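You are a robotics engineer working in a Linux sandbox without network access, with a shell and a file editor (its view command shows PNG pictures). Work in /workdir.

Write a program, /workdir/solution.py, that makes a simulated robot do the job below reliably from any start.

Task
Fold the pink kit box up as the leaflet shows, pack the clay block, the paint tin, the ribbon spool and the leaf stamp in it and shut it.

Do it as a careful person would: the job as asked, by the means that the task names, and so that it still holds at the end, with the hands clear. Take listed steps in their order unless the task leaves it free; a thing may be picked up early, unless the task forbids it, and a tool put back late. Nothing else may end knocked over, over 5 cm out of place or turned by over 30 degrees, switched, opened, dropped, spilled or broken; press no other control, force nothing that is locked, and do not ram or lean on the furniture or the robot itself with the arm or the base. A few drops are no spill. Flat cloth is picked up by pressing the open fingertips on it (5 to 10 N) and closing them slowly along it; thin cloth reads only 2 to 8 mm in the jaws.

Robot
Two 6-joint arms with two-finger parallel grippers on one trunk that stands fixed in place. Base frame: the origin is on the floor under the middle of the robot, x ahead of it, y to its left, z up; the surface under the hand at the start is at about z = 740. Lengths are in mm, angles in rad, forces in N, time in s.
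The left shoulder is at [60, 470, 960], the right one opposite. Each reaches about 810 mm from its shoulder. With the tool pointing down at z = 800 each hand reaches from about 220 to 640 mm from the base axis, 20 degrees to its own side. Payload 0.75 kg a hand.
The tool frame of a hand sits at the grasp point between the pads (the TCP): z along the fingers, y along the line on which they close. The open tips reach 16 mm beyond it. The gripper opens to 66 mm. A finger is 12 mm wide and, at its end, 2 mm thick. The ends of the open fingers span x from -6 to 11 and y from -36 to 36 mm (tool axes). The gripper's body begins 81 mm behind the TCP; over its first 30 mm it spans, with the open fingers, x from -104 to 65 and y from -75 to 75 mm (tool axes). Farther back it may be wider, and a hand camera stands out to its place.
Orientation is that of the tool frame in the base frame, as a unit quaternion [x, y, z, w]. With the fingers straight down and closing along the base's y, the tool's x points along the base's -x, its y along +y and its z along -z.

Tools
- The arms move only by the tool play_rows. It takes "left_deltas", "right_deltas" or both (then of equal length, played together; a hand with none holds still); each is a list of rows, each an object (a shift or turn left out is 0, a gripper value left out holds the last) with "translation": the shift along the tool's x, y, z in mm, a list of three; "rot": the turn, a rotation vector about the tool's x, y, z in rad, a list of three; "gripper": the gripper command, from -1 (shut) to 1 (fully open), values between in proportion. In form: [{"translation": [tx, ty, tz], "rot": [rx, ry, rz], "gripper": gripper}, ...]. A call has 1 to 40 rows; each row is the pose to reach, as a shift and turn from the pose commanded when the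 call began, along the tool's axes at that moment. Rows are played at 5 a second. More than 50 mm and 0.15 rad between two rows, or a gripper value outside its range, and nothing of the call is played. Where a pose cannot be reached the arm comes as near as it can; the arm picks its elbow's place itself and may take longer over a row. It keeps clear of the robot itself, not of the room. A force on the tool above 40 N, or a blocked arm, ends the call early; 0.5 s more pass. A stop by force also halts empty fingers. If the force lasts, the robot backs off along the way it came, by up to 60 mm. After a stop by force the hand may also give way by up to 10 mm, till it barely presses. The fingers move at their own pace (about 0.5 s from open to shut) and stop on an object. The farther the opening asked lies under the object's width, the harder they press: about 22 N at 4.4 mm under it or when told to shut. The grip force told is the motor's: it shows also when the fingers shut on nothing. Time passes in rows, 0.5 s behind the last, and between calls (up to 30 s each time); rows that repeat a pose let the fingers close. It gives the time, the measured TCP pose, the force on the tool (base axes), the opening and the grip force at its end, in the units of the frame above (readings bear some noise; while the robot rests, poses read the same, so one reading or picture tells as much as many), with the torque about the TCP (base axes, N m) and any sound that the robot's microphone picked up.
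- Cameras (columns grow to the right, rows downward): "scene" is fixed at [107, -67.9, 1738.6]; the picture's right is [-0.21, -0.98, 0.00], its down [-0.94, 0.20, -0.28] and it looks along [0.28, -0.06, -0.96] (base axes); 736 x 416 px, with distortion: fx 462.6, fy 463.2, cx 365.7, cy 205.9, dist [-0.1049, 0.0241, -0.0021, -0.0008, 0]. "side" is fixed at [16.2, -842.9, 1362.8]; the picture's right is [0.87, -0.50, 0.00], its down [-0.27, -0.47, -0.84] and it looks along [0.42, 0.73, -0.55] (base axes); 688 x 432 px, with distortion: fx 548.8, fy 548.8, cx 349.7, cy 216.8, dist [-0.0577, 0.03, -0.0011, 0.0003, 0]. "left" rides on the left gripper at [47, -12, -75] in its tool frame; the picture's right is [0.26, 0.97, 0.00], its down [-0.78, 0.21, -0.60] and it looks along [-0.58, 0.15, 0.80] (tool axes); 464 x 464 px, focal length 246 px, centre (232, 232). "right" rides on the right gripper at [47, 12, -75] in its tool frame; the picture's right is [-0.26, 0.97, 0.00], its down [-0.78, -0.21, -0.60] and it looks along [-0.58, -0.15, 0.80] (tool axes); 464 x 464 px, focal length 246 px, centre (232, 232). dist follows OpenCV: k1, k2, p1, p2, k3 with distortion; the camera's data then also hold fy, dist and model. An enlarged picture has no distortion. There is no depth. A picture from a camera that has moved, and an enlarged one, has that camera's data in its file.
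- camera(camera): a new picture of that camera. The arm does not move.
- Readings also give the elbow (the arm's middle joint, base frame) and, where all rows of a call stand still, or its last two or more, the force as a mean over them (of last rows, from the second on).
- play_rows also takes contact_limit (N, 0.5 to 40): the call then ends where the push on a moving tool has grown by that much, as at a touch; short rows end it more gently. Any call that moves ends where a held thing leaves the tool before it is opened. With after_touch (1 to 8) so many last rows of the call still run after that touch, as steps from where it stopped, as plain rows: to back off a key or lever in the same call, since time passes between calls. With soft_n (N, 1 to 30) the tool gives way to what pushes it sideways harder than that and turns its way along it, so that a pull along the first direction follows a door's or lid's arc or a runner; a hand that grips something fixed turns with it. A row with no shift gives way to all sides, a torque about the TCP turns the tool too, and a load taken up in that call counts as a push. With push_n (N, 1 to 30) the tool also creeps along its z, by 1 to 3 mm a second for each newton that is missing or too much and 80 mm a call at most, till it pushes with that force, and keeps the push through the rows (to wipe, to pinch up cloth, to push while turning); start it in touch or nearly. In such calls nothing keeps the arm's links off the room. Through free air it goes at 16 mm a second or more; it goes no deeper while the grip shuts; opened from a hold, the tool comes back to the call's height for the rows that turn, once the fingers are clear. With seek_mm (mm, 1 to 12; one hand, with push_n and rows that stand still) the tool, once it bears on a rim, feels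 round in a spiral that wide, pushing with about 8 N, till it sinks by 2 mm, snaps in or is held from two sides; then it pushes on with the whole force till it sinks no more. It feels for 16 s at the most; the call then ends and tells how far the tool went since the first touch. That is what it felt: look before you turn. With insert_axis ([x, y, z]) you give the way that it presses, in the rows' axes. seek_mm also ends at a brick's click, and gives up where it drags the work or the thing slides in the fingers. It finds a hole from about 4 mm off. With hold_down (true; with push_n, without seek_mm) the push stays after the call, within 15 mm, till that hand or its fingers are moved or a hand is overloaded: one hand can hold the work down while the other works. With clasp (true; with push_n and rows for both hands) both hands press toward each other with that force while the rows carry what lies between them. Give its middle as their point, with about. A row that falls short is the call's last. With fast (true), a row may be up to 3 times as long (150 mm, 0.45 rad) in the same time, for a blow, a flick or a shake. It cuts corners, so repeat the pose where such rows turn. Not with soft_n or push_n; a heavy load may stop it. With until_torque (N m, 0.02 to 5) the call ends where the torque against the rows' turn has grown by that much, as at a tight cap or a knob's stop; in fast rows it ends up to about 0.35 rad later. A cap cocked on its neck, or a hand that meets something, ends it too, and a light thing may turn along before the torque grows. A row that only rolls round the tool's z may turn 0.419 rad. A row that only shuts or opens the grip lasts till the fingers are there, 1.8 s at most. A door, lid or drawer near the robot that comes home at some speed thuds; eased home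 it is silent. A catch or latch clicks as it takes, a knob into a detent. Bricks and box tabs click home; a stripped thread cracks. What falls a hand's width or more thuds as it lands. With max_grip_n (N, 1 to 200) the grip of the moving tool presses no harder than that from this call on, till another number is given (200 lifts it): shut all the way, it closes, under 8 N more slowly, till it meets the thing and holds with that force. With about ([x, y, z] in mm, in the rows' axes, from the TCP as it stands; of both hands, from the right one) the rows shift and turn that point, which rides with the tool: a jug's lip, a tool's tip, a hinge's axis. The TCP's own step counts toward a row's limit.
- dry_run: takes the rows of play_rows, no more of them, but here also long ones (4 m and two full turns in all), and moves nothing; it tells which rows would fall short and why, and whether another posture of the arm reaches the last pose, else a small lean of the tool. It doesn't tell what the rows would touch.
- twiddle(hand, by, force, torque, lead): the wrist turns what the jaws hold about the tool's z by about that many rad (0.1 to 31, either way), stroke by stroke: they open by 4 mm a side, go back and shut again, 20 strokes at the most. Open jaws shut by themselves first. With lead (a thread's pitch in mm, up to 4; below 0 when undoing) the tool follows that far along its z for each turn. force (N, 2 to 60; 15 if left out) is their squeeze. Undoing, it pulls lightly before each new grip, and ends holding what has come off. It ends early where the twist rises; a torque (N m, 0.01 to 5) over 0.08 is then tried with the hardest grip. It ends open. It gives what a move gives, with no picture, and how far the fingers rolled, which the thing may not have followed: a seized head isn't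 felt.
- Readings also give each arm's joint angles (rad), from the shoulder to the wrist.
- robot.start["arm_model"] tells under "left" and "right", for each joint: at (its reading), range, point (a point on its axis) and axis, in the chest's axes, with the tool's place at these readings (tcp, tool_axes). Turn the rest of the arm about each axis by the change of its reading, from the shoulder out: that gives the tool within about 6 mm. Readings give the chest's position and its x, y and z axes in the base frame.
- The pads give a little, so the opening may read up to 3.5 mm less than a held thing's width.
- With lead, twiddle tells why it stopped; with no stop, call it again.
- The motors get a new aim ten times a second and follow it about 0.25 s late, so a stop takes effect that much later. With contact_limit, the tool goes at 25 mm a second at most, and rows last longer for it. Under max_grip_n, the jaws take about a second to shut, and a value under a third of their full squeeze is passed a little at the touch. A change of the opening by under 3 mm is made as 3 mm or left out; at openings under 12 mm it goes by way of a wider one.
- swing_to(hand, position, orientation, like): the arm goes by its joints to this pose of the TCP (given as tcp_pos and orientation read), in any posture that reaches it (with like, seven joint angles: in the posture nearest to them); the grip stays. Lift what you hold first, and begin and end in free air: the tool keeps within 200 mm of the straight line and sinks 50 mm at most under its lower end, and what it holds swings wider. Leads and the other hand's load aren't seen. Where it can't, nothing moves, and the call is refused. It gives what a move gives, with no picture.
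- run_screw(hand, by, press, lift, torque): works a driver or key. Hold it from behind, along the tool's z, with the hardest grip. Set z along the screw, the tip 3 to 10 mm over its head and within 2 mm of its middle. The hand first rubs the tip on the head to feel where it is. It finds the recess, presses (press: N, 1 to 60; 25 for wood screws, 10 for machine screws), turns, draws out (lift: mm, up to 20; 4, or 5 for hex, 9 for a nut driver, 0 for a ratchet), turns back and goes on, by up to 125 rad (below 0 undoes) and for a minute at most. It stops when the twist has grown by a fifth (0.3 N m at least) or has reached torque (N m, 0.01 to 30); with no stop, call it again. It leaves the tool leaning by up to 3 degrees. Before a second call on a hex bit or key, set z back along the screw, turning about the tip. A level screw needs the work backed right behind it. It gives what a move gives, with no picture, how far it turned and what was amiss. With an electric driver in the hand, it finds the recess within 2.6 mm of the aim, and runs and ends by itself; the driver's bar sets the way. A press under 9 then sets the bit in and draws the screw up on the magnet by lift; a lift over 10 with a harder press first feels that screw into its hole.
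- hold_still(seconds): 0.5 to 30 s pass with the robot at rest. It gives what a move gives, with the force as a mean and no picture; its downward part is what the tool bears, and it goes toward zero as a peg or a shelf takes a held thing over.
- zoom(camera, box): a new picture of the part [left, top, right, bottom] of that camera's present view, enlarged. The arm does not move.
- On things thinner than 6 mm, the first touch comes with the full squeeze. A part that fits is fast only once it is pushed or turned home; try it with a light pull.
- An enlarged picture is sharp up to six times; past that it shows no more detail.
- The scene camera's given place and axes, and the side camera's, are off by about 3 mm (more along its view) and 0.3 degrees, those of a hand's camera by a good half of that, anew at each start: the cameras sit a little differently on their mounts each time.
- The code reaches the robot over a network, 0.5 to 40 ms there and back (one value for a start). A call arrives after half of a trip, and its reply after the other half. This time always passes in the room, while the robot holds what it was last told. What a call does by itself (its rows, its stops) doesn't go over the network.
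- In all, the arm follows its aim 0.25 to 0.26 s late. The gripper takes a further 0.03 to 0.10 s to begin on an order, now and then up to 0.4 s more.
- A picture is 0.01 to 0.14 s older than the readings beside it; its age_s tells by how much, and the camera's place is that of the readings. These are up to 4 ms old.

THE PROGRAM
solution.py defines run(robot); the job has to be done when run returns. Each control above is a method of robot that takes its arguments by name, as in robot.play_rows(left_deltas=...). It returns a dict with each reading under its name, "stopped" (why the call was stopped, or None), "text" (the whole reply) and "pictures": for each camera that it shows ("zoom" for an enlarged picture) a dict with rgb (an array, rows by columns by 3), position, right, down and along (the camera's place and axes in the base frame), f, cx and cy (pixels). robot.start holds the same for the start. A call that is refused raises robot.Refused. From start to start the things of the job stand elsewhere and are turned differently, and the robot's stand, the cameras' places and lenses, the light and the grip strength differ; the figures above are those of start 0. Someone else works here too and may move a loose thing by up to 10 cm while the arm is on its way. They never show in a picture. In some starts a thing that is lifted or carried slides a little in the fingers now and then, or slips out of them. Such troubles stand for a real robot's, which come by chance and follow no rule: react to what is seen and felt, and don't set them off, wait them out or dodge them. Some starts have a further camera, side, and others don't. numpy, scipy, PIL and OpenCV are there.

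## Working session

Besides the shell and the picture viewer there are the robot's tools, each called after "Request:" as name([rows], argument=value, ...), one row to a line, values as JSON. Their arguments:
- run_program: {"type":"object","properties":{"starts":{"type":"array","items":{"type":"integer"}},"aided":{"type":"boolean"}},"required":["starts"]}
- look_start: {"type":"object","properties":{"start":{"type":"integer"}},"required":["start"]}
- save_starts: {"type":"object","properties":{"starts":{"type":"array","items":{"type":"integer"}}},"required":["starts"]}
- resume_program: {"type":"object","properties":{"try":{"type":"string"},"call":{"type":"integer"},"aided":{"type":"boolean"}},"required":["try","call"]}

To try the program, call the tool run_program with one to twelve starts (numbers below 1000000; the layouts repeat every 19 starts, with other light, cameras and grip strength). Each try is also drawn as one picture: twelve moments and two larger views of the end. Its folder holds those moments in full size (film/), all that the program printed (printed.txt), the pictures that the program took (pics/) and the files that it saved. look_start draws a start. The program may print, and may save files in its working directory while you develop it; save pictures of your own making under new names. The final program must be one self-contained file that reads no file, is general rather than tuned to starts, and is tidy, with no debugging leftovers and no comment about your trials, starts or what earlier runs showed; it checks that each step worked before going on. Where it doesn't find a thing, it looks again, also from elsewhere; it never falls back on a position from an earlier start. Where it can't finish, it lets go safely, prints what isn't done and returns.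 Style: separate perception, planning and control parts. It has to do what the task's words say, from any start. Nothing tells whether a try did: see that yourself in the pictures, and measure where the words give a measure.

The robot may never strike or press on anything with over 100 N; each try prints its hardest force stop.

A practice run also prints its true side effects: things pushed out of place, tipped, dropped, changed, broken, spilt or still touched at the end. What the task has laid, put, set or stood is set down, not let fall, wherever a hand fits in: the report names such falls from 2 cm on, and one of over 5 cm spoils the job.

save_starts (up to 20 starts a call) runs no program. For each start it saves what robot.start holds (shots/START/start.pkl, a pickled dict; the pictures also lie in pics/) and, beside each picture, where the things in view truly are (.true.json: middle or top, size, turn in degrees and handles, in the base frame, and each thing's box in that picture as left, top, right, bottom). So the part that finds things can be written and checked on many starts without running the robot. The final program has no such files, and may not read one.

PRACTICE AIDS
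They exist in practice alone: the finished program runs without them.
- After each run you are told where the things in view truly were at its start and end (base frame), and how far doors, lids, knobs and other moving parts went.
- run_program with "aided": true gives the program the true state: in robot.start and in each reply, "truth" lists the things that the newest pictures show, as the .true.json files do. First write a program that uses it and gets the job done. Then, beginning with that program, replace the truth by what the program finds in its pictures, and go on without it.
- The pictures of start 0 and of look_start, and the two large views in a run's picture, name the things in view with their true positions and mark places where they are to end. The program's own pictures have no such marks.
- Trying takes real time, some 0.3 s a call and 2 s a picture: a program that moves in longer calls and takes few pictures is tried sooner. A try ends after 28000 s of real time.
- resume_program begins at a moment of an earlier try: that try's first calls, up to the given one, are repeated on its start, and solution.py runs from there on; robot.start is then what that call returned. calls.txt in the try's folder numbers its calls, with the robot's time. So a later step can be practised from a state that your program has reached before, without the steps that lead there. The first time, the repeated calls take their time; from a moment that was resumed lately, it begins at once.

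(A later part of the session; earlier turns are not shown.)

```bash
cd /workdir && cat src/4*.py && cat src/3*.py
```

```text
# ========================================================================= control

STIFFNESS = np.array([190, 350, 280, 65, 120, 50.0])  # of the joints, N m / rad
BRACING = 0.5                                        # the share of a push that the other hand takes
LOAD_FRICTION = 0.7                                  # the share of a load by which a lifting shoulder's friction grows
MOST_LEAD = 15.0                                     # how far a hand aims beyond its way at the most
ROW_SHIFT, ROW_TURN = 42.0, 0.13                     # the most that one row moves

# A place for the fingertips, with the force that they are to exert there, the row length on the way
# to it, the directions in which they must truly get there, those in which they feel for the work,
# the folds that the hand's camera must show there, the seconds that they stay there, and the part of
# the stroke that it belongs to. A Row is the same in joint angles.
Way = namedtuple("Way", "tip R gap push step firm feel folds dwell part",
                 defaults=(NO_FORCE, ROW_SHIFT, (), (), None, 0, ""))
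EVERY_WAY = tuple(np.eye(3))
Row = namedtuple("Row", "q gap push planted", defaults=(False,))


def friction_band(q):
    """How far each joint's command must lead it, when moving back and when moving forth."""
    reach = UPPER_ARM[0] * np.cos(q[1]) + UPPER_ARM[2] * np.sin(q[1]) + FOREARM * np.sin(q[1] + q[2])
    return (np.array([-4, -9 - 0.077 * reach, -16, -5, -6.5, -6]) / 1000,
            np.array([3, -4, 3.5, 5, 6.5, 6]) / 1000)


class Arm:
    """One arm: its readings, their errors, and the commands that make up for soft joints."""

    def __init__(self, hand, belief, reply):
        self.hand, self.belief = hand, belief
        self.read(reply)
        self.aim, self.lead = Row(self.q, OPEN, NO_FORCE), np.zeros(6)
        self.lose_track()

    def read(self, reply):
        self.q = np.delete(reply[self.hand + "_joint angles"], 2)
        self.tcp = np.array(reply[self.hand + "_tcp_pos"])
        self.R = Rotation.from_quat(reply[self.hand + "_orientation"]).as_matrix()
        self.gap = reply[self.hand + "_finger_gap"]

    def lose_track(self):
        """A stop has set the command to one that keeps the arm where it reads."""
        self.command, self.loaded = self.q + np.mean(friction_band(self.q), 0), self.q
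        self.aim = Row(self.q, self.aim.gap, NO_FORCE)
        self.tracked = False

    def corrected(self, q, tcp, R):
        error = self.belief.hand_error(self.hand, q)
        R = spin(error[3:]) @ R
        return tcp + error[:3] + R @ TIP, R

    @property
    def tip(self):
        """Where the fingertips truly are."""
        return self.corrected(self.q, self.tcp, self.R)[0]

    @property
    def goal(self):
        """Where the fingertips were last sent."""
        return Way(*self.pose(self.aim), self.aim.gap, self.aim.push)

    def pose(self, row):
        return self.corrected(row.q, *forward(self.hand, row.q)[:2])

    def joints(self, tip, R):
        """The joint readings at which the hand truly has this pose."""
        q = inverse(self.hand, tip - R @ TIP, R)
        for _ in range(2):
            if q is not None:
                error = self.belief.hand_error(self.hand, q)
                q = inverse(self.hand, tip - R @ TIP - error[:3], spin(-error[3:]) @ R)
        if q is None:
            raise Trouble(f"the {self.hand} hand cannot reach {np.round(tip)}")
        return q

    def spheres(self, rows):
        """Centres and radii of the spheres that hold the hand and forearm, for each row."""
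        faults = self.belief.mean[self.belief.index[self.hand]]
        centres, radii = zip(*(balls(self.hand, row.q + faults[:6], row.gap) for row in rows))
        return np.array(centres) + faults[8:11], np.array(radii)

    def line(self, ways, start=None):
        """Rows that lead the fingertips along straight lines through the ways."""
        rows, last = [], start or self.goal
        for way in ways:
            twist = rotvec(last.R.T @ way.R)
            count = int(max(1, np.ceil(np.linalg.norm(way.tip - last.tip) / way.step),
                            np.ceil(np.linalg.norm(twist) / ROW_TURN), np.ceil(abs(way.gap - last.gap) / 22),
                            np.ceil(np.linalg.norm(way.push - last.push) / 5)))
            for part in np.arange(1, count + 1) / count:
                q = self.joints(last.tip + part * (way.tip - last.tip), last.R @ spin(part * twist))
                rows.append(Row(q, last.gap + part * (way.gap - last.gap), last.push + part * (way.push - last.push)))
            last = way
        return rows

    def sweep(self, start, end, gap):
        """Rows that turn all joints evenly from one posture to another."""
        poses = [forward(self.hand, q) for q in np.linspace(start, end, 9)]
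        pace = max(max(np.linalg.norm(b.tcp - a.tcp) / ROW_SHIFT, np.linalg.norm(rotvec(a.R.T @ b.R)) / ROW_TURN)
                   for a, b in zip(poses, poses[1:]))
        return [Row(q, gap, NO_FORCE) for q in np.linspace(start, end, int(8 * pace) + 2)[1:]]

    def at_height(self, row, z):
        """The row with its fingertips moved up or down to a height."""
        tip, R = self.pose(row)
        return row._replace(q=self.joints(np.r_[tip[:2], z], R))

    def commands(self, rows):
        """Joint commands, with the gap as a seventh value, led by what friction and the push will cost."""
        commands = [np.r_[self.command, self.aim.gap]]
        for row in rows:
            posture = forward(self.hand, row.q)
            wrench = np.r_[row.push, np.cross(posture.R @ TIP, row.push)]
            loaded = row.q + posture.jacobian.T @ wrench / 1000 / STIFFNESS
            low, high = friction_band(row.q)
            low[1] = min(low[1] + LOAD_FRICTION * (loaded[1] - row.q[1]), high[1] - 0.01)
            moving = np.clip((loaded - self.loaded) / 0.002, -1, 1) * (not row.planted)
            self.lead = np.clip(self.lead + np.abs(moving) * (np.where(moving > 0, high, low) - self.lead), low, high)
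            self.aim, self.loaded, self.command = row, loaded, loaded + self.lead
            commands.append(np.r_[self.command, row.gap])
        return np.array(commands)

    def strides(self, commands):
        """The step between each two commands, as a share of the longest row allowed."""
        poses = [forward(self.hand, command) for command in commands]
        return [max(np.linalg.norm(b.tcp - a.tcp) / 48, np.linalg.norm(rotvec(a.R.T @ b.R)) / 0.144)
                for a, b in zip(poses, poses[1:])]

    def deltas(self, commands):
        """All commands after the first, as rows for play_rows."""
        origin, *poses = (forward(self.hand, command) for command in commands)
        return [{"translation": (origin.R.T @ (pose.tcp - origin.tcp)).tolist(),
                 "rot": rotvec(origin.R.T @ pose.R).tolist(),
                 "gripper": float(np.clip(2 * command[6] / OPEN - 1, -1, 1))}
                for pose, command in zip(poses, commands[1:])]


class Rig:
    """Both arms and the cameras."""

    def __init__(self, robot, belief):
        self.robot = robot
        self.arms = {hand: Arm(hand, belief, robot.start) for hand in HANDS}
        self.clicks = 0

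    def take(self, reply):
        self.clicks += sum(line.count("click") for line in reply["text"].splitlines() if line.startswith("heard"))
        for arm in self.arms.values():
            arm.read(reply)
        return reply

    def play(self, paths, **options):
        """Play rows for one hand or both."""
        count = max(map(len, paths.values()))
        commands = {hand: self.arms[hand].commands(rows + rows[-1:] * (count - len(rows)))
                    for hand, rows in paths.items()}
        splits = np.ceil(np.max([self.arms[hand].strides(commands[hand]) for hand in paths], 0) + 1e-6)
        moments = np.concatenate([[0]] + [steps(i, i + 1, 1 / split + 1e-9) for i, split in enumerate(splits)])
        for first in range(0, len(moments) - 1, 40):
            deltas = {hand + "_deltas": self.arms[hand].deltas(np.column_stack(
                [np.interp(moments[first:first + 41], range(count + 1), column) for column in commands[hand].T]))
                for hand in paths}
            try:
                reply = self.take(self.robot.play_rows(**deltas, **options))
                fault = reply["stopped"] or ("out of reach" in reply["text"] and "a pose was out of reach")
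            except self.robot.Refused as refusal:
                fault = str(refusal)
            if fault:
                for hand in paths:
                    self.arms[hand].lose_track()
                raise (Slipped if "left the tool" in fault else Trouble)(f"a move ended early: {fault}")

    def move(self, ways, **options):
        """Lead the fingertips of one hand or both along straight lines."""
        self.play({hand: self.arms[hand].line(path) for hand, path in ways.items()}, **options)

    def stroke(self, hand, ways, holder=None, shows=None):
        """One hand makes a stroke while the other, if it holds the work down, braces against it.

        The hand aims beyond its firm ways by as much as it takes to get there.
        shows(shot, folds) judges the pictures that are taken on the way.
        """
        arm, bracing = self.arms[hand], self.arms[holder or OTHER[hand]]
        hold, held_at = bracing.aim._replace(push=bracing.aim.push * UP, planted=True), bracing.tip
        lead, beyond = np.zeros(3), np.zeros(3)

        def send(path):
            rows = arm.line([way._replace(tip=way.tip + beyond + lead * bool(way.firm)) for way in path])
            holding = [hold._replace(push=hold.push - BRACING * row.push * [1, 1, 0]) for row in rows]
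            self.play({hand: rows, holder: holding} if holder else {hand: rows})

        while ways:
            pauses = (i + 1 for i, way in enumerate(ways) if way.firm or way.feel or way.folds or way.dwell)
            count = next(pauses, len(ways))
            path, last, ways = ways[:count], ways[count - 1], ways[count:]
            lead = lead * (count == 1)
            for _ in range(3):
                try:
                    send(path)
                except Slipped:
                    if count > 1:
                        raise
                    continue
                miss = last.tip + beyond + (bracing.tip - held_at) * [1, 1, 0] - arm.tip
                miss = sum((axis * (miss @ axis) for axis in last.firm), np.zeros(3))
                lead, path = np.clip(lead + 0.6 * np.clip(miss, -8, 8), -MOST_LEAD, MOST_LEAD), [last]
                if np.linalg.norm(miss) < (4 if ways and ways[0].firm else 2.5):
                    break
            for direction in last.feel:
                beyond = beyond + direction * np.clip((arm.tip - last.tip - beyond) @ direction, 0, 7)
                held_at = bracing.tip
            if last.folds and not shows(self.shoot(hand), last.folds):
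                raise Trouble(f"the card did not follow the {hand} hand")
            if last.dwell:
                self.take(self.robot.hold_still(seconds=last.dwell))

    def lift_off(self, *hands, gap=None):
        """The hands ease off, open to the gap if one is given, and rise from the work."""
        paths = {}
        for hand in hands:
            arm = self.arms[hand]
            there = arm.goal._replace(tip=arm.tip, push=NO_FORCE)
            opened = there._replace(gap=gap or there.gap)
            rise = max(TABLE_Z + 74 - there.tip[2], 20) * UP
            paths[hand] = [there, opened, opened, opened._replace(tip=there.tip + rise, step=20)]
        self.move(paths, max_grip_n=200)

    def regain_track(self, hand):
        """Give the arm an absolute command, from which later rows can be reckoned. Needs free air."""
        arm = self.arms[hand]
        low, high = friction_band(arm.q)
        q = arm.q + (low + high) / 2
        pose = forward(hand, q)
        self.take(self.robot.swing_to(hand=hand, position=pose.tcp.tolist(),
                                      orientation=Rotation.from_matrix(pose.R).as_quat().tolist(),
                                      like=np.insert(q, 2, 0.0).tolist()))
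        arm.command, arm.lead = q, np.clip(q - arm.q, low, high)
        arm.loaded = q - arm.lead
        arm.aim, arm.tracked = Row(arm.loaded, arm.aim.gap, NO_FORCE), True

    def shoot(self, camera):
        view = View(self.robot.camera(camera=camera)["pictures"][camera])
        if camera not in HANDS:
            return Shot(camera, view, None, view.origin)
        arm = self.arms[camera]
        for side in (1, -1):
            view.hide(arm.tcp + ((FINGER_HULL + [0, arm.gap / 2, 0]) * [1, side, 1]) @ arm.R.T)
        return Shot(camera, view, arm.q, arm.tcp)



def table_grid(middle, reach, spacing, z):
    """A square of points at the level z; rows run along x and columns along y."""
    offsets = np.arange(-round(reach / spacing), round(reach / spacing) + 1) * spacing
    return np.stack(np.meshgrid(middle[0] + offsets, middle[1] + offsets, [z], indexing="ij"), -1)[:, :, 0]


TABLE_MIDDLE = on_table(250, 380)


def find_box(view, box, twist):
    """Search the whole table for a box that is folded like this one, and turned from it by `twist` at most."""
    spacing, half = 4.0, 95
    grid = table_grid(TABLE_MIDDLE, 620, spacing, TABLE_Z)
    evidence = view.sample(view.pink.astype(np.float32) - view.green, grid)
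    best = (-np.inf, box)
    for yaw in box.yaw + np.arange(-twist, twist, 4):
        shape = np.zeros((2 * half + 1,) * 2, np.float32)
        for outline in box.moved(box.x, box.y, yaw).outlines().values():
            shadow = view.origin + (outline - view.origin) * (TABLE_Z - view.origin[2]) / (outline - view.origin)[:, 2:]
            cv2.fillPoly(shape, [np.round((shadow - box.origin)[:, 1::-1] / spacing + half).astype(np.int32)], 1.0)
        _, score, _, (column, row) = cv2.minMaxLoc(cv2.matchTemplate(evidence, shape, cv2.TM_CCORR))
        if score > best[0]:
            best = (score, box.moved(*grid[row + half, column + half, :2], yaw))
    return best[1]


# ---- the things and the leaflet in a picture

PINK = (2.37, 1.52, 1.9)  # the card's colour as a multiple of the table's
LIKE, FAINT = 0.75, 0.35  # the likeness from which a thing counts as found, and as being still where it was
GLARE = 2.6               # no colour counts as more than this multiple of the table's
SHADOW_WIDTH = 18


def balanced(view):
    """The picture's colours as multiples of the table's nearby, with the pink card made to look like table."""
    if view.green.sum() + view.pink.sum() < 2000:
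        raise Trouble("a picture shows neither the table nor the box")
    colours = view.smooth / np.median(np.vstack([view.smooth[view.green], view.smooth[view.pink] / PINK]), 0)
    width = SHADOW_WIDTH * view.focal[0] / (view.origin[2] - TABLE_Z)
    light, share = (cv2.GaussianBlur(np.float32(layer), (0, 0), width)
                    for layer in (colours.mean(2) * view.green, view.green))
< truncated lines 295-320 >
...t, colour), depth in itertools.product(thing.kind.patches, depths):
        local = (grid - depth * slant) @ turn(UP, thing.yaw)
        x, y = np.abs(local[..., 0]), np.abs(local[..., 1] - offset)
        outside = (np.maximum(x - length / 2, y - width / 2) if shape == "box"
                   else (np.hypot(x / length, y / width) - 0.5) * width)
        cover = np.clip(0.5 - outside / max(spacing, 2), 0, 1)[..., None]
        picture += cover * (colour - picture)
    return picture


def find_thing(view, thing, reach, vacant=None):
    """The best likeness of a thing within reach of its place, and how like it is.

    vacant(points) tells where it can lie.
    """
    colours = standing_out(balanced(view)) if thing.fallen else np.minimum(balanced(view), GLARE)
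    top, yaws = thing.foot[2] + thing.kind.size[2], np.arange(0, 180 if thing.fallen else 360, 12)
    for spacing in (3.0, 1.0):
        grid = table_grid(thing.foot, reach + max(thing.kind.size) + 6 * bool(thing.fallen), spacing, top)
        top_view, found = view.sample(colours, grid, outside=1.0), []
        top_hues, free = hues(top_view), vacant(grid) if vacant else np.ones(grid.shape[:2])
        for yaw in [0] if thing.kind.round else yaws:
            pattern = drawing(thing._replace(yaw=yaw), spacing, (view.origin - thing.foot) / (view.origin[2] - top))
            middles = (slice(len(pattern) // 2, -(len(pattern) // 2)),) * 2
            scores = cv2.matchTemplate(top_view, pattern, cv2.TM_CCOEFF_NORMED)
            gain = cv2.matchTemplate(top_view, pattern, cv2.TM_CCOEFF) / (pattern.var((0, 1)).sum() * len(pattern) ** 2)
            scores *= np.clip(gain / 0.45, 0, 1) * free[middles]
            hue_scores = cv2.matchTemplate(top_hues, hues(pattern), cv2.TM_CCOEFF_NORMED)
            _, merit, _, (column, row) = cv2.minMaxLoc(scores * (1 + hue_scores))
            found.append((merit, scores[row, column], yaw, *grid[middles][row, column, :2]))
        _, score, yaw, *middle = max(found)
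        thing, reach, yaws = thing._replace(foot=np.r_[middle, thing.foot[2]], yaw=yaw), 0, yaw + np.arange(-10, 11, 2)
    return thing, score


def find_again(view, thing, reach):
    """A thing near its place: the right way up if it looks so, and else as it was last seen to lie."""
    seen, likeness = find_thing(view, thing._replace(fallen=0), reach)
    return find_thing(view, thing, reach) if thing.fallen and likeness < LIKE else (seen, likeness)


def find_edge(view):
    """How far across the table its left edge lies."""
    acrosses = np.arange(60.0, 300.0, 2.0)
    grid = np.array([[on_table(along, across) for along in np.arange(240, WALL - 20, 4.0)] for across in acrosses])
    table = view.sample(view.green | view.pink, grid).mean(1)
    return acrosses[np.argmin(np.cumsum(table - table.max() / 3))]


def brink(edge):
    """Points that stand for the drop beside the table."""
    return np.array([on_table(along, across, 2) for along in np.arange(0, WALL, 6)
                     for across in edge + 3 - np.arange(0, 60, 8)])


def find_leaflet(view, edge):
    """Points on the leaflet, which leans back from its foot line; none where it is not seen."""
    grid = table_grid(TABLE_MIDDLE, 520, 4.0, TABLE_Z)
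    colours = view.sample(balanced(view), grid)
    paper = (colours.min(2) > 1.35) & (grid @ ALONG < WALL - 40) & (grid @ ACROSS > edge + 200)
    labels, count = ndimage.label(ndimage.binary_opening(ndimage.binary_fill_holes(paper), iterations=2))
    sizes = np.bincount(labels.ravel(), minlength=2)
    if count == 0 or sizes[1:].max() < 1000:
        return NOTHING
    shadow = grid[labels == 1 + sizes[1:].argmax()]
    backs = [turn(UP, angle) @ ACROSS for angle in np.arange(-30, 30.5, 0.5)]
    back = max(backs, key=lambda way: np.sum(shadow @ way < np.min(shadow @ way) + 16))
    foot = shadow[shadow @ back < np.min(shadow @ back) + 16]
    side = np.cross(UP, back)
    corner = TABLE_Z * UP + np.min(foot @ back) * back + np.max(foot @ side) * side
    rise = np.cos(LEAFLET_LEAN) * UP + np.sin(LEAFLET_LEAN) * back
    return np.array([corner - a * side + b * rise for a in range(-6, 430, 12) for b in range(0, 301, 12)])


# ---- what all pictures so far have shown

CLEARLY = 60  # a difference in misfit that is more than noise


def hand_error(hand, q, faults):
    """How a hand truly stands against its reading: a shift, and a turn about the TCP.

    The faults are the joints' zero offsets, the sag of shoulder and elbow, and a fixed shift and turn.
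    """
    read = forward(hand, q)
    sag = -faults[6:8] * read.jacobian[2, 1:3] / 500
    true = forward(hand, q + faults[:6] + np.r_[0, sag, 0, 0, 0])
    return np.r_[true.tcp - read.tcp, rotvec(true.R @ read.R.T)] + faults[8:]


class Belief:
    """One Gaussian over the arms' faults, the cameras' mounts, and the box's place and folds."""

    ARM = np.r_[np.radians([1.3, 0.6, 0.6, 4, 1.5, 4, 0.4, 0.4]), 3, 3, 3, np.radians([0.4] * 3)]
    HAND_MOUNT = np.r_[1.8, 1.8, 1.8, np.radians([0.2] * 3)]
    SCENE_MOUNT = np.r_[3, 3, 6, np.radians([0.3] * 3)]
    NOISE = {"scene": np.r_[0.5, 0.5, 0.5, np.radians([0.02] * 3)],
             **dict.fromkeys(HANDS, np.r_[0.8, 0.8, 0.8, np.radians([0.15] * 3)])}
    TOUCH_NOISE = 0.8

    def __init__(self):
        spreads = {"left": self.ARM, "right": self.ARM, "left camera": self.HAND_MOUNT,
                   "right camera": self.HAND_MOUNT, "scene camera": self.SCENE_MOUNT,
                   "box": np.ones(3), **{name: [0.2] for name in PANELS}}
        ends = np.cumsum([len(spread) for spread in spreads.values()])
        self.index = {key: np.arange(end - len(spread), end) for (key, spread), end in zip(spreads.items(), ends)}
        self.mean = np.zeros(ends[-1])
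        self.cov = np.diag(np.concatenate(list(spreads.values())) ** 2)

    def reset(self, key, value, spread):
        index = self.index[key]
        self.mean[index] = value
        self.cov[index], self.cov[:, index] = 0.0, 0.0
        self.cov[index, index] = np.square(spread)

    def expect(self, box, spread):
        self.reset("box", [box.x, box.y, box.yaw], [spread, spread, spread / 3])

    def know(self, folds):
        """Take these folds as given; the box's place was fitted to others, and is the less certain."""
        for name, angle in folds.items():
            self.reset(name, angle, 0.4)
            self.loosen("box", [1.5, 1.5, 0.3])

    def loosen(self, key, spread):
        self.cov[self.index[key], self.index[key]] += np.square(spread)

    def spread(self, key):
        return np.sqrt(self.cov[self.index[key], self.index[key]])

    @property
    def box(self):
        return Box(*self.mean[self.index["box"]], {name: self.mean[self.index[name][0]] for name in PANELS})

    def hand_error(self, hand, q):
        return hand_error(hand, q, self.mean[self.index[hand]])

    def camera_error(self, camera, q, state):
        mount = state[self.index[camera + " camera"]]
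        if camera not in HANDS:
            return mount
        return hand_error(camera, q, state[self.index[camera]]) + (mount.reshape(2, 3) @ forward(camera, q).R.T).ravel()

    def corrected(self, shot):
        return shot.view.shifted(shot.pivot, self.camera_error(shot.camera, shot.q, self.mean))

    def observe(self, shot):
        """Learn from the box's outline in a picture, if that fits. Gives the fit."""
        loose = [name for name in PANELS if self.spread(name)[0] > 0.5]
        index = np.concatenate([self.index[key] for key in ["box"] + loose])

        def unknowns(state):
            return np.r_[self.camera_error(shot.camera, shot.q, state), state[index]]

        expected, angles = unknowns(self.mean), self.box.angles
        H = np.column_stack([(unknowns(self.mean + step) - expected) / 1e-4 for step in np.eye(len(self.mean)) * 1e-4])
        prior = H @ self.cov @ H.T + np.diag(np.r_[self.NOISE[shot.camera], [0.01] * 3, [0.7] * len(loose)] ** 2)

        def place(values):
            values = expected + values
            return Box(*values[6:9], angles | dict(zip(loose, values[9:]))), shot.view.shifted(shot.pivot, values[:6])

        fit = fit_outline(shot.view, place, prior)
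        if fit.good:
            gain = self.cov @ H.T @ np.linalg.inv(prior)
            self.mean += gain @ fit.values
            self.cov -= gain @ (prior - np.linalg.inv(np.linalg.inv(prior) + fit.information)) @ gain.T
        return fit

    def touch(self, hand, q, height):
        """Learn from fingertips that bear on the card while they are thought to be so high above it."""
        def level(state):
            return hand_error(hand, q, state[self.index[hand]])[2]

        H = np.array([(level(self.mean + step) - level(self.mean)) / 1e-4 for step in np.eye(len(self.mean)) * 1e-4])
        gain = self.cov @ H / (H @ self.cov @ H + self.TOUCH_NOISE ** 2)
        self.mean -= gain * height
        self.cov -= np.outer(gain, H @ self.cov)

    def choose(self, shots, guesses, most_twist=0):
        """Go on with the first guess about the folds, or with one that explains the pictures clearly better.

        Given the most by which the box may have turned, it is also searched for anew unless it fits closely.
        Says whether it fitted in all the pictures.
        """
        trials = []
        for twist in sorted({0, most_twist}):
            for folds in guesses:
                trial = copy.deepcopy(self)
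                for name, angle in folds.items():
                    trial.reset(name, angle, 12)
                if twist:
                    trial.expect(find_box(trial.corrected(shots[0]), trial.box, twist), 8)
                fits = [trial.observe(shot) for shot in shots]
                cost = sum(misfit(trial.corrected(shot), trial.box) for shot in shots)
                trials.append((cost + CLEARLY * bool(trials), fits, trial))
            _, fits, chosen = min(trials, key=lambda entry: entry[0])
            if all(fit.good and fit.close for fit in fits):
                break
        self.mean, self.cov = chosen.mean, chosen.cov
        return all(fit.good for fit in fits)


Shot = namedtuple("Shot", "camera view q pivot")  # a view, with the joints and TCP as read if it is a hand's


class Scene:
    """What is known of the table: its edge, the box, the four things and the leaflet."""

    def __init__(self):
        self.belief, self.edge, self.leaflet = Belief(), None, NOTHING
        self.loose, self.packed = {}, {}  # the things outside the tray, and those in it in the box's axes
        self.most_twist = 180             # how far the box may be turned from how it was last seen

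    @property
    def box(self):
        return self.belief.box

    @property
    def things(self):
        box = self.box
        return self.loose | {name: thing._replace(foot=box.at(*thing.foot), yaw=thing.yaw + box.yaw)
                             for name, thing in self.packed.items()}

    def forget(self, name):
        self.loose.pop(name, None)
        self.packed.pop(name, None)

    def note(self, thing):
        box = self.box
        self.forget(thing.name)
        if box.angles["inner"] > 80 and box.room_left(thing) > 0:
            self.packed[thing.name] = thing._replace(foot=box.local(thing.foot), yaw=thing.yaw - box.yaw)
        else:
            self.loose[thing.name] = thing

    def fixtures(self):
        return np.vstack([self.leaflet, brink(self.edge)]) if self.edge else self.leaflet

    def obstacles(self, without=None):
        return np.vstack([self.fixtures()] + [thing.cloud() for name, thing in self.things.items() if name != without])

    def take_in(self, shot, guesses):
        """Learn from a picture of the whole table. Says whether the box was found."""
        if not self.belief.choose([shot], guesses, self.most_twist):
            return False
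        view, self.most_twist = self.belief.corrected(shot), 60
        self.edge = self.edge or find_edge(view)
        if not len(self.leaflet):
            self.leaflet = find_leaflet(view, self.edge)
        self.note_things(view, TABLE_MIDDLE, 400)
        return True

    def note_things(self, view, middle, reach):
        """Find each thing where it was, or else within reach of a point. One that is hidden keeps its place."""
        lost = [name for name in KINDS if name not in self.things]
        for name, thing in self.things.items():
            if name in self.packed and self.box.angles["back"] + self.box.angles["lid"] > 60:
                continue
            seen, likeness = find_again(view, thing, 9)
            if likeness > LIKE:
                self.note(seen)
                continue
            lost.append(name)
            if view.sample(view.pink | view.green, thing.cloud()).mean() > 0.7:
                self.forget(name)
        middle = np.r_[middle[:2], TABLE_Z]
        found = self.look_for([Thing(name, middle) for name in lost], view, reach)
        self.look_for([Thing(name, middle, fallen=fallen) for name in lost if name not in found
                       for fallen in range(1, len(ways_to_lie(KINDS[name])))], view, reach)

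    def look_for(self, things, view, reach):
        """Note the best likeness of each thing within reach, if that is a good one. Gives the names of those."""
        finds, noted = [find_thing(view, thing, reach, partial(self.vacant, thing.name)) for thing in things], []
        for seen, likeness in sorted(finds, key=lambda find: -find[1]):
            if likeness > LIKE and seen.name not in noted and self.vacant(seen.name, seen.foot):
                self.note(seen._replace(foot=np.r_[seen.foot[:2], self.box.floor(seen.foot)]))
                noted.append(seen.name)
        return noted

    def vacant(self, name, points):
        """Which of these points are on the table, and not taken by any thing but this one."""
        others = np.reshape([thing.foot for thing in self.things.values() if thing.name != name], (-1, 3))
        return (points @ ALONG > -20) & (points @ ACROSS > self.edge - 4) & (gaps_to(others, points) > 30)

    def confirms(self, shot):
        """Learn from a picture, and say whether it shows the box where it was thought to be."""
        fit = self.belief.observe(shot)
        view = self.belief.corrected(shot)
        leaflet = self.leaflet[view.depth(self.leaflet) > 15]
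        if len(leaflet):
            view.hide(leaflet)
        return fit.good or fit.close or misfit(view, self.box) < 10 * CLEARLY

    def shows(self, shot, folds):
        """Whether a picture shows these creases bent about so far, rather than lying as they did."""
        view, box = self.belief.corrected(shot), self.box

        def least(parts):
            return min(misfit(view, box.bent({name: box.angles[name] + part * (angle - box.angles[name])
                                              for name, angle in folds.items()})) for part in parts)

        return least((0.6, 0.8, 1.0, 1.2)) < least((0.0, 0.15, 0.3)) + CLEARLY
```

```bash
cd /workdir && cat src/2*.py
```

```text
# ====================================================================== perception


class View:
    """A picture with its camera, and the pixels sorted into pink card and green table."""

    def __init__(self, picture):
        self.rgb = picture["rgb"]
        self.origin = np.array(picture["position"], float)
        self.axes = np.column_stack([picture["right"], picture["down"], picture["along"]])
        self.focal = np.array([picture["f"], picture.get("fy") or picture["f"]])
        self.centre = np.array([picture["cx"], picture["cy"]])
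        self.dist = np.zeros(5) if picture.get("dist") is None else np.array(picture["dist"], float)
        self.smooth = cv2.GaussianBlur(self.rgb.astype(np.float32), (0, 0), 0.9)
        red, green, blue = np.moveaxis(np.log(self.smooth + 3), 2, 0)
        magenta, bright = red + blue - 2 * green, self.smooth.max(2)
        self.pink = (magenta > 0.17) & (red - green > 0.2) & (bright > 50)
        self.green = (magenta < -0.14) & (red - green < 0.06) & (blue - green < -0.05) & (bright > 30)
        if self.green.any():
            self.pink &= blue - green > np.median((blue - green)[self.green]) - 0.02

    def hide(self, points):
        """Count the pixels of a convex body neither as card nor as table."""
        covered = np.zeros(self.pink.shape, np.uint8)
        cv2.fillConvexPoly(covered, cv2.convexHull(np.round(self.project(points)).astype(np.int32)), 1)
        self.pink, self.green = self.pink & (covered == 0), self.green & (covered == 0)

    def shifted(self, pivot, error):
        """The same picture with its camera moved by an error: a shift, and a turn about the pivot."""
        view, R = copy.copy(self), spin(error[3:])
        view.origin, view.axes = pivot + error[:3] + R @ (self.origin - pivot), R @ self.axes
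        return view

    def project(self, points):
        d = (np.asarray(points) - self.origin) @ self.axes
        xy = d[..., :2] / np.maximum(d[..., 2:], 1.0)
        if self.dist.any():
            k1, k2, p1, p2, k3 = self.dist
            x, y = xy[..., 0], xy[..., 1]
            r2 = np.minimum(x * x + y * y, 1.2)
            g = 1 + r2 * (k1 + r2 * (k2 + r2 * k3))
            xy = np.stack([x * g + 2 * p1 * x * y + p2 * (r2 + 2 * x * x),
                           y * g + p1 * (r2 + 2 * y * y) + 2 * p2 * x * y], -1)
        return self.centre + self.focal * xy

    def depth(self, points):
        return (np.asarray(points) - self.origin) @ self.axes[:, 2]

    def sample(self, layer, points, outside=0):
        """The values of an image layer at points of the room."""
        pixel = np.floor(self.project(points)).astype(int)
        size = np.array(layer.shape[1::-1])
        seen = np.all((pixel >= 0) & (pixel < size), -1) & (self.depth(points) > 10)
        pixel = np.clip(pixel, 0, size - 1)
        values = layer[pixel[..., 1], pixel[..., 0]]
        values[~seen] = outside
        return values

    def card_edges(self):
        """Pixels where pink card ends over the table, and the normals there."""
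        red = self.smooth[..., 0] - self.smooth[..., 1]
        kernel = np.ones((7, 7), np.uint8)
        level = red - (cv2.dilate(red, kernel) + cv2.erode(red, kernel)) / 2
        near = ((ndimage.distance_transform_edt(~self.pink) < 2.5)
                & (ndimage.distance_transform_edt(~self.green) < 5))
        points = []
        for step in ((0, 1), (1, 0)):
            here = level[:level.shape[0] - step[0], :level.shape[1] - step[1]]
            there = level[step[0]:, step[1]:]
            crossing = (here * there < 0) & (np.abs(here - there) > 3) & near[step[0]:, step[1]:]
            part = here[crossing] / (here[crossing] - there[crossing])
            points.append(np.argwhere(crossing) + part[:, None] * step)
        points = np.vstack(points)
        index = tuple(np.round(points).astype(int).T)
        slope = np.stack([cv2.Sobel(red, -1, 1, 0, ksize=5)[index], cv2.Sobel(red, -1, 0, 1, ksize=5)[index]], 1)
        return points[:, ::-1] + 0.5, -slope / (np.linalg.norm(slope, axis=1, keepdims=True) + 1e-6)


# ---- the box in a picture

def rim_samples(outline, spacing=2.0):
    """Points along a panel's outline, with the directions out of the panel."""
    following = np.roll(outline, -1, 0)
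    sense = np.sign(np.sum(outline[:, 0] * following[:, 1] - outline[:, 1] * following[:, 0]))
    points, normals = [], []
    for a, b in zip(outline, following):
        count = max(1, int(np.linalg.norm(b - a) / spacing))
        points += [a + (b - a) * (i + 0.5) / count for i in range(count)]
        normals += [sense * unit([b[1] - a[1], a[0] - b[0]])] * count
    return np.c_[points, np.zeros(len(points))], np.c_[normals, np.zeros(len(points))]


SLOTS = [np.array([(83, 29.5 * s), (87.5, 29.5 * s), (87.5, 66 * s), (83, 66 * s)]) for s in (1, -1)]
RIMS = {name: [rim_samples(panel.outline)] for name, panel in PANELS.items()}
RIMS["base"] += [(points, -normals) for points, normals in map(rim_samples, SLOTS)]


def shown_faces(view, box):
    """For each panel: its frame, and the height in the card of the face that the camera sees."""
    return {name: (R, t, CARD if (view.origin - t) @ R[:, 2] > CARD / 2 else 0.0)
            for name, (R, t) in box.frames().items()}


def silhouette(view, box):
    mask = np.zeros(view.pink.shape, np.uint8)
    for name, (R, t, face) in shown_faces(view, box).items():
        loops = [(points + face * UP) @ R.T + t for points, _ in RIMS[name]]
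        loops = [np.clip(view.project(points[view.depth(points) > 15]), -5000, 5000) for points in loops]
        corners = [np.round((loop - 0.5) * 16).astype(np.int32) for loop in loops if len(loop) > 2]
        cv2.fillPoly(mask, corners, 1, shift=4)
    return mask


def misfit(view, box):
    """The area in square mm that shows table well inside this box's outline, or card well outside it."""
    card, scale = silhouette(view, box), (view.origin[2] - TABLE_Z) / view.focal[0]
    kernel = np.ones((2 * max(round(1.2 / scale), 1) + 1,) * 2, np.uint8)
    return scale ** 2 * (view.green[cv2.erode(card, kernel) > 0].sum() + view.pink[cv2.dilate(card, kernel) == 0].sum())


def contour(view, box):
    """The rim points that make up the box's outline: {panel: (points, tangents)} on the flat blank."""
    mask, found = silhouette(view, box), {}
    size = np.array(mask.shape[::-1])
    for name, (R, t, face) in shown_faces(view, box).items():
        flat, normals = map(np.vstack, zip(*RIMS[name]))
        flat, tangents = flat + face * UP, np.cross(UP, normals) * (1 if face else -1)
        points = flat @ R.T + t
        pixels, outward = edge_in_picture(view, points, tangents @ R.T)
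        probe = np.floor(pixels + 2.5 * outward).astype(int)
        keep = np.all((probe > -40) & (probe < size + 40), 1) & (view.depth(points) > 30)
        probe = np.clip(probe, 0, size - 1)
        keep &= mask[probe[:, 1], probe[:, 0]] == 0
        if keep.any():
            found[name] = (flat[keep], tangents[keep])
    return found


def edge_in_picture(view, points, tangents):
    pixels = view.project(points)
    along = view.project(points + 0.5 * tangents) - pixels
    along /= np.linalg.norm(along, axis=1, keepdims=True) + 1e-9
    return pixels, along[:, ::-1] * [-1, 1]


class Fit(namedtuple("Fit", "values information matched share surprise")):
    @property
    def good(self):
        return self.matched > 80 and self.share > 0.55 and self.surprise < 10

    @property
    def close(self):
        return self.share > 0.75


def fit_outline(view, place, prior, scales=(14, 9, 5, 3, 2, 1.2, 0.9, 0.9)):
    """Bring the box's outline onto the card's edges in the picture.

    place(values) gives the box and the camera's view for a vector of unknowns, which start
    at zero with the covariance `prior`. Gives the values, the information that the picture
    holds on them, the number of matched edge pixels, their share of all, and how many
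    standard deviations the values lie from zero.
    """
    edges, edge_normals = view.card_edges()
    values, sigma = np.zeros(len(prior)), np.sqrt(np.diag(prior))
    stiffness = np.linalg.inv(prior)

    def rim(values, outline):
        box, seen = place(values)
        frames = box.frames()
        return edge_in_picture(seen, np.vstack([p @ frames[n][0].T + frames[n][1] for n, (p, _) in outline.items()]),
                               np.vstack([d @ frames[n][0].T for n, (_, d) in outline.items()]))

    for scale in scales:
        box, seen = place(values)
        outline = contour(seen, box)
        if not outline or len(edges) < 20:
            return Fit(values * 0, stiffness * 0, 0, 0.0, 0.0)
        pixels, normals = rim(values, outline)
        slopes = np.stack([np.sum((rim(values + step, outline)[0] - pixels) * normals, 1) / step.sum()
                           for step in np.diag(sigma * 0.02)], 1)
        tree = cKDTree(np.c_[pixels, normals * (2 * scale + 3)])
        distance, nearest = tree.query(np.c_[edges, edge_normals * (2 * scale + 3)])
        offset, A = np.sum((edges - pixels[nearest]) * normals[nearest], 1), slopes[nearest]
        close, change = distance < 4 * scale + 4, np.zeros(len(values))
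        for _ in range(4):
            miss = offset - A @ change
            weight = close / (1 + (miss / scale) ** 2) ** 2 / 12
            information = A.T @ (A * weight[:, None])
            change = np.linalg.solve(information + stiffness, A.T @ (weight * offset) - stiffness @ values)
        values = values + change
    matched = int(np.sum(close & (np.abs(miss) < 1.3)))
    return Fit(values, information, matched, matched / len(edges), np.sqrt(values @ stiffness @ values))
```

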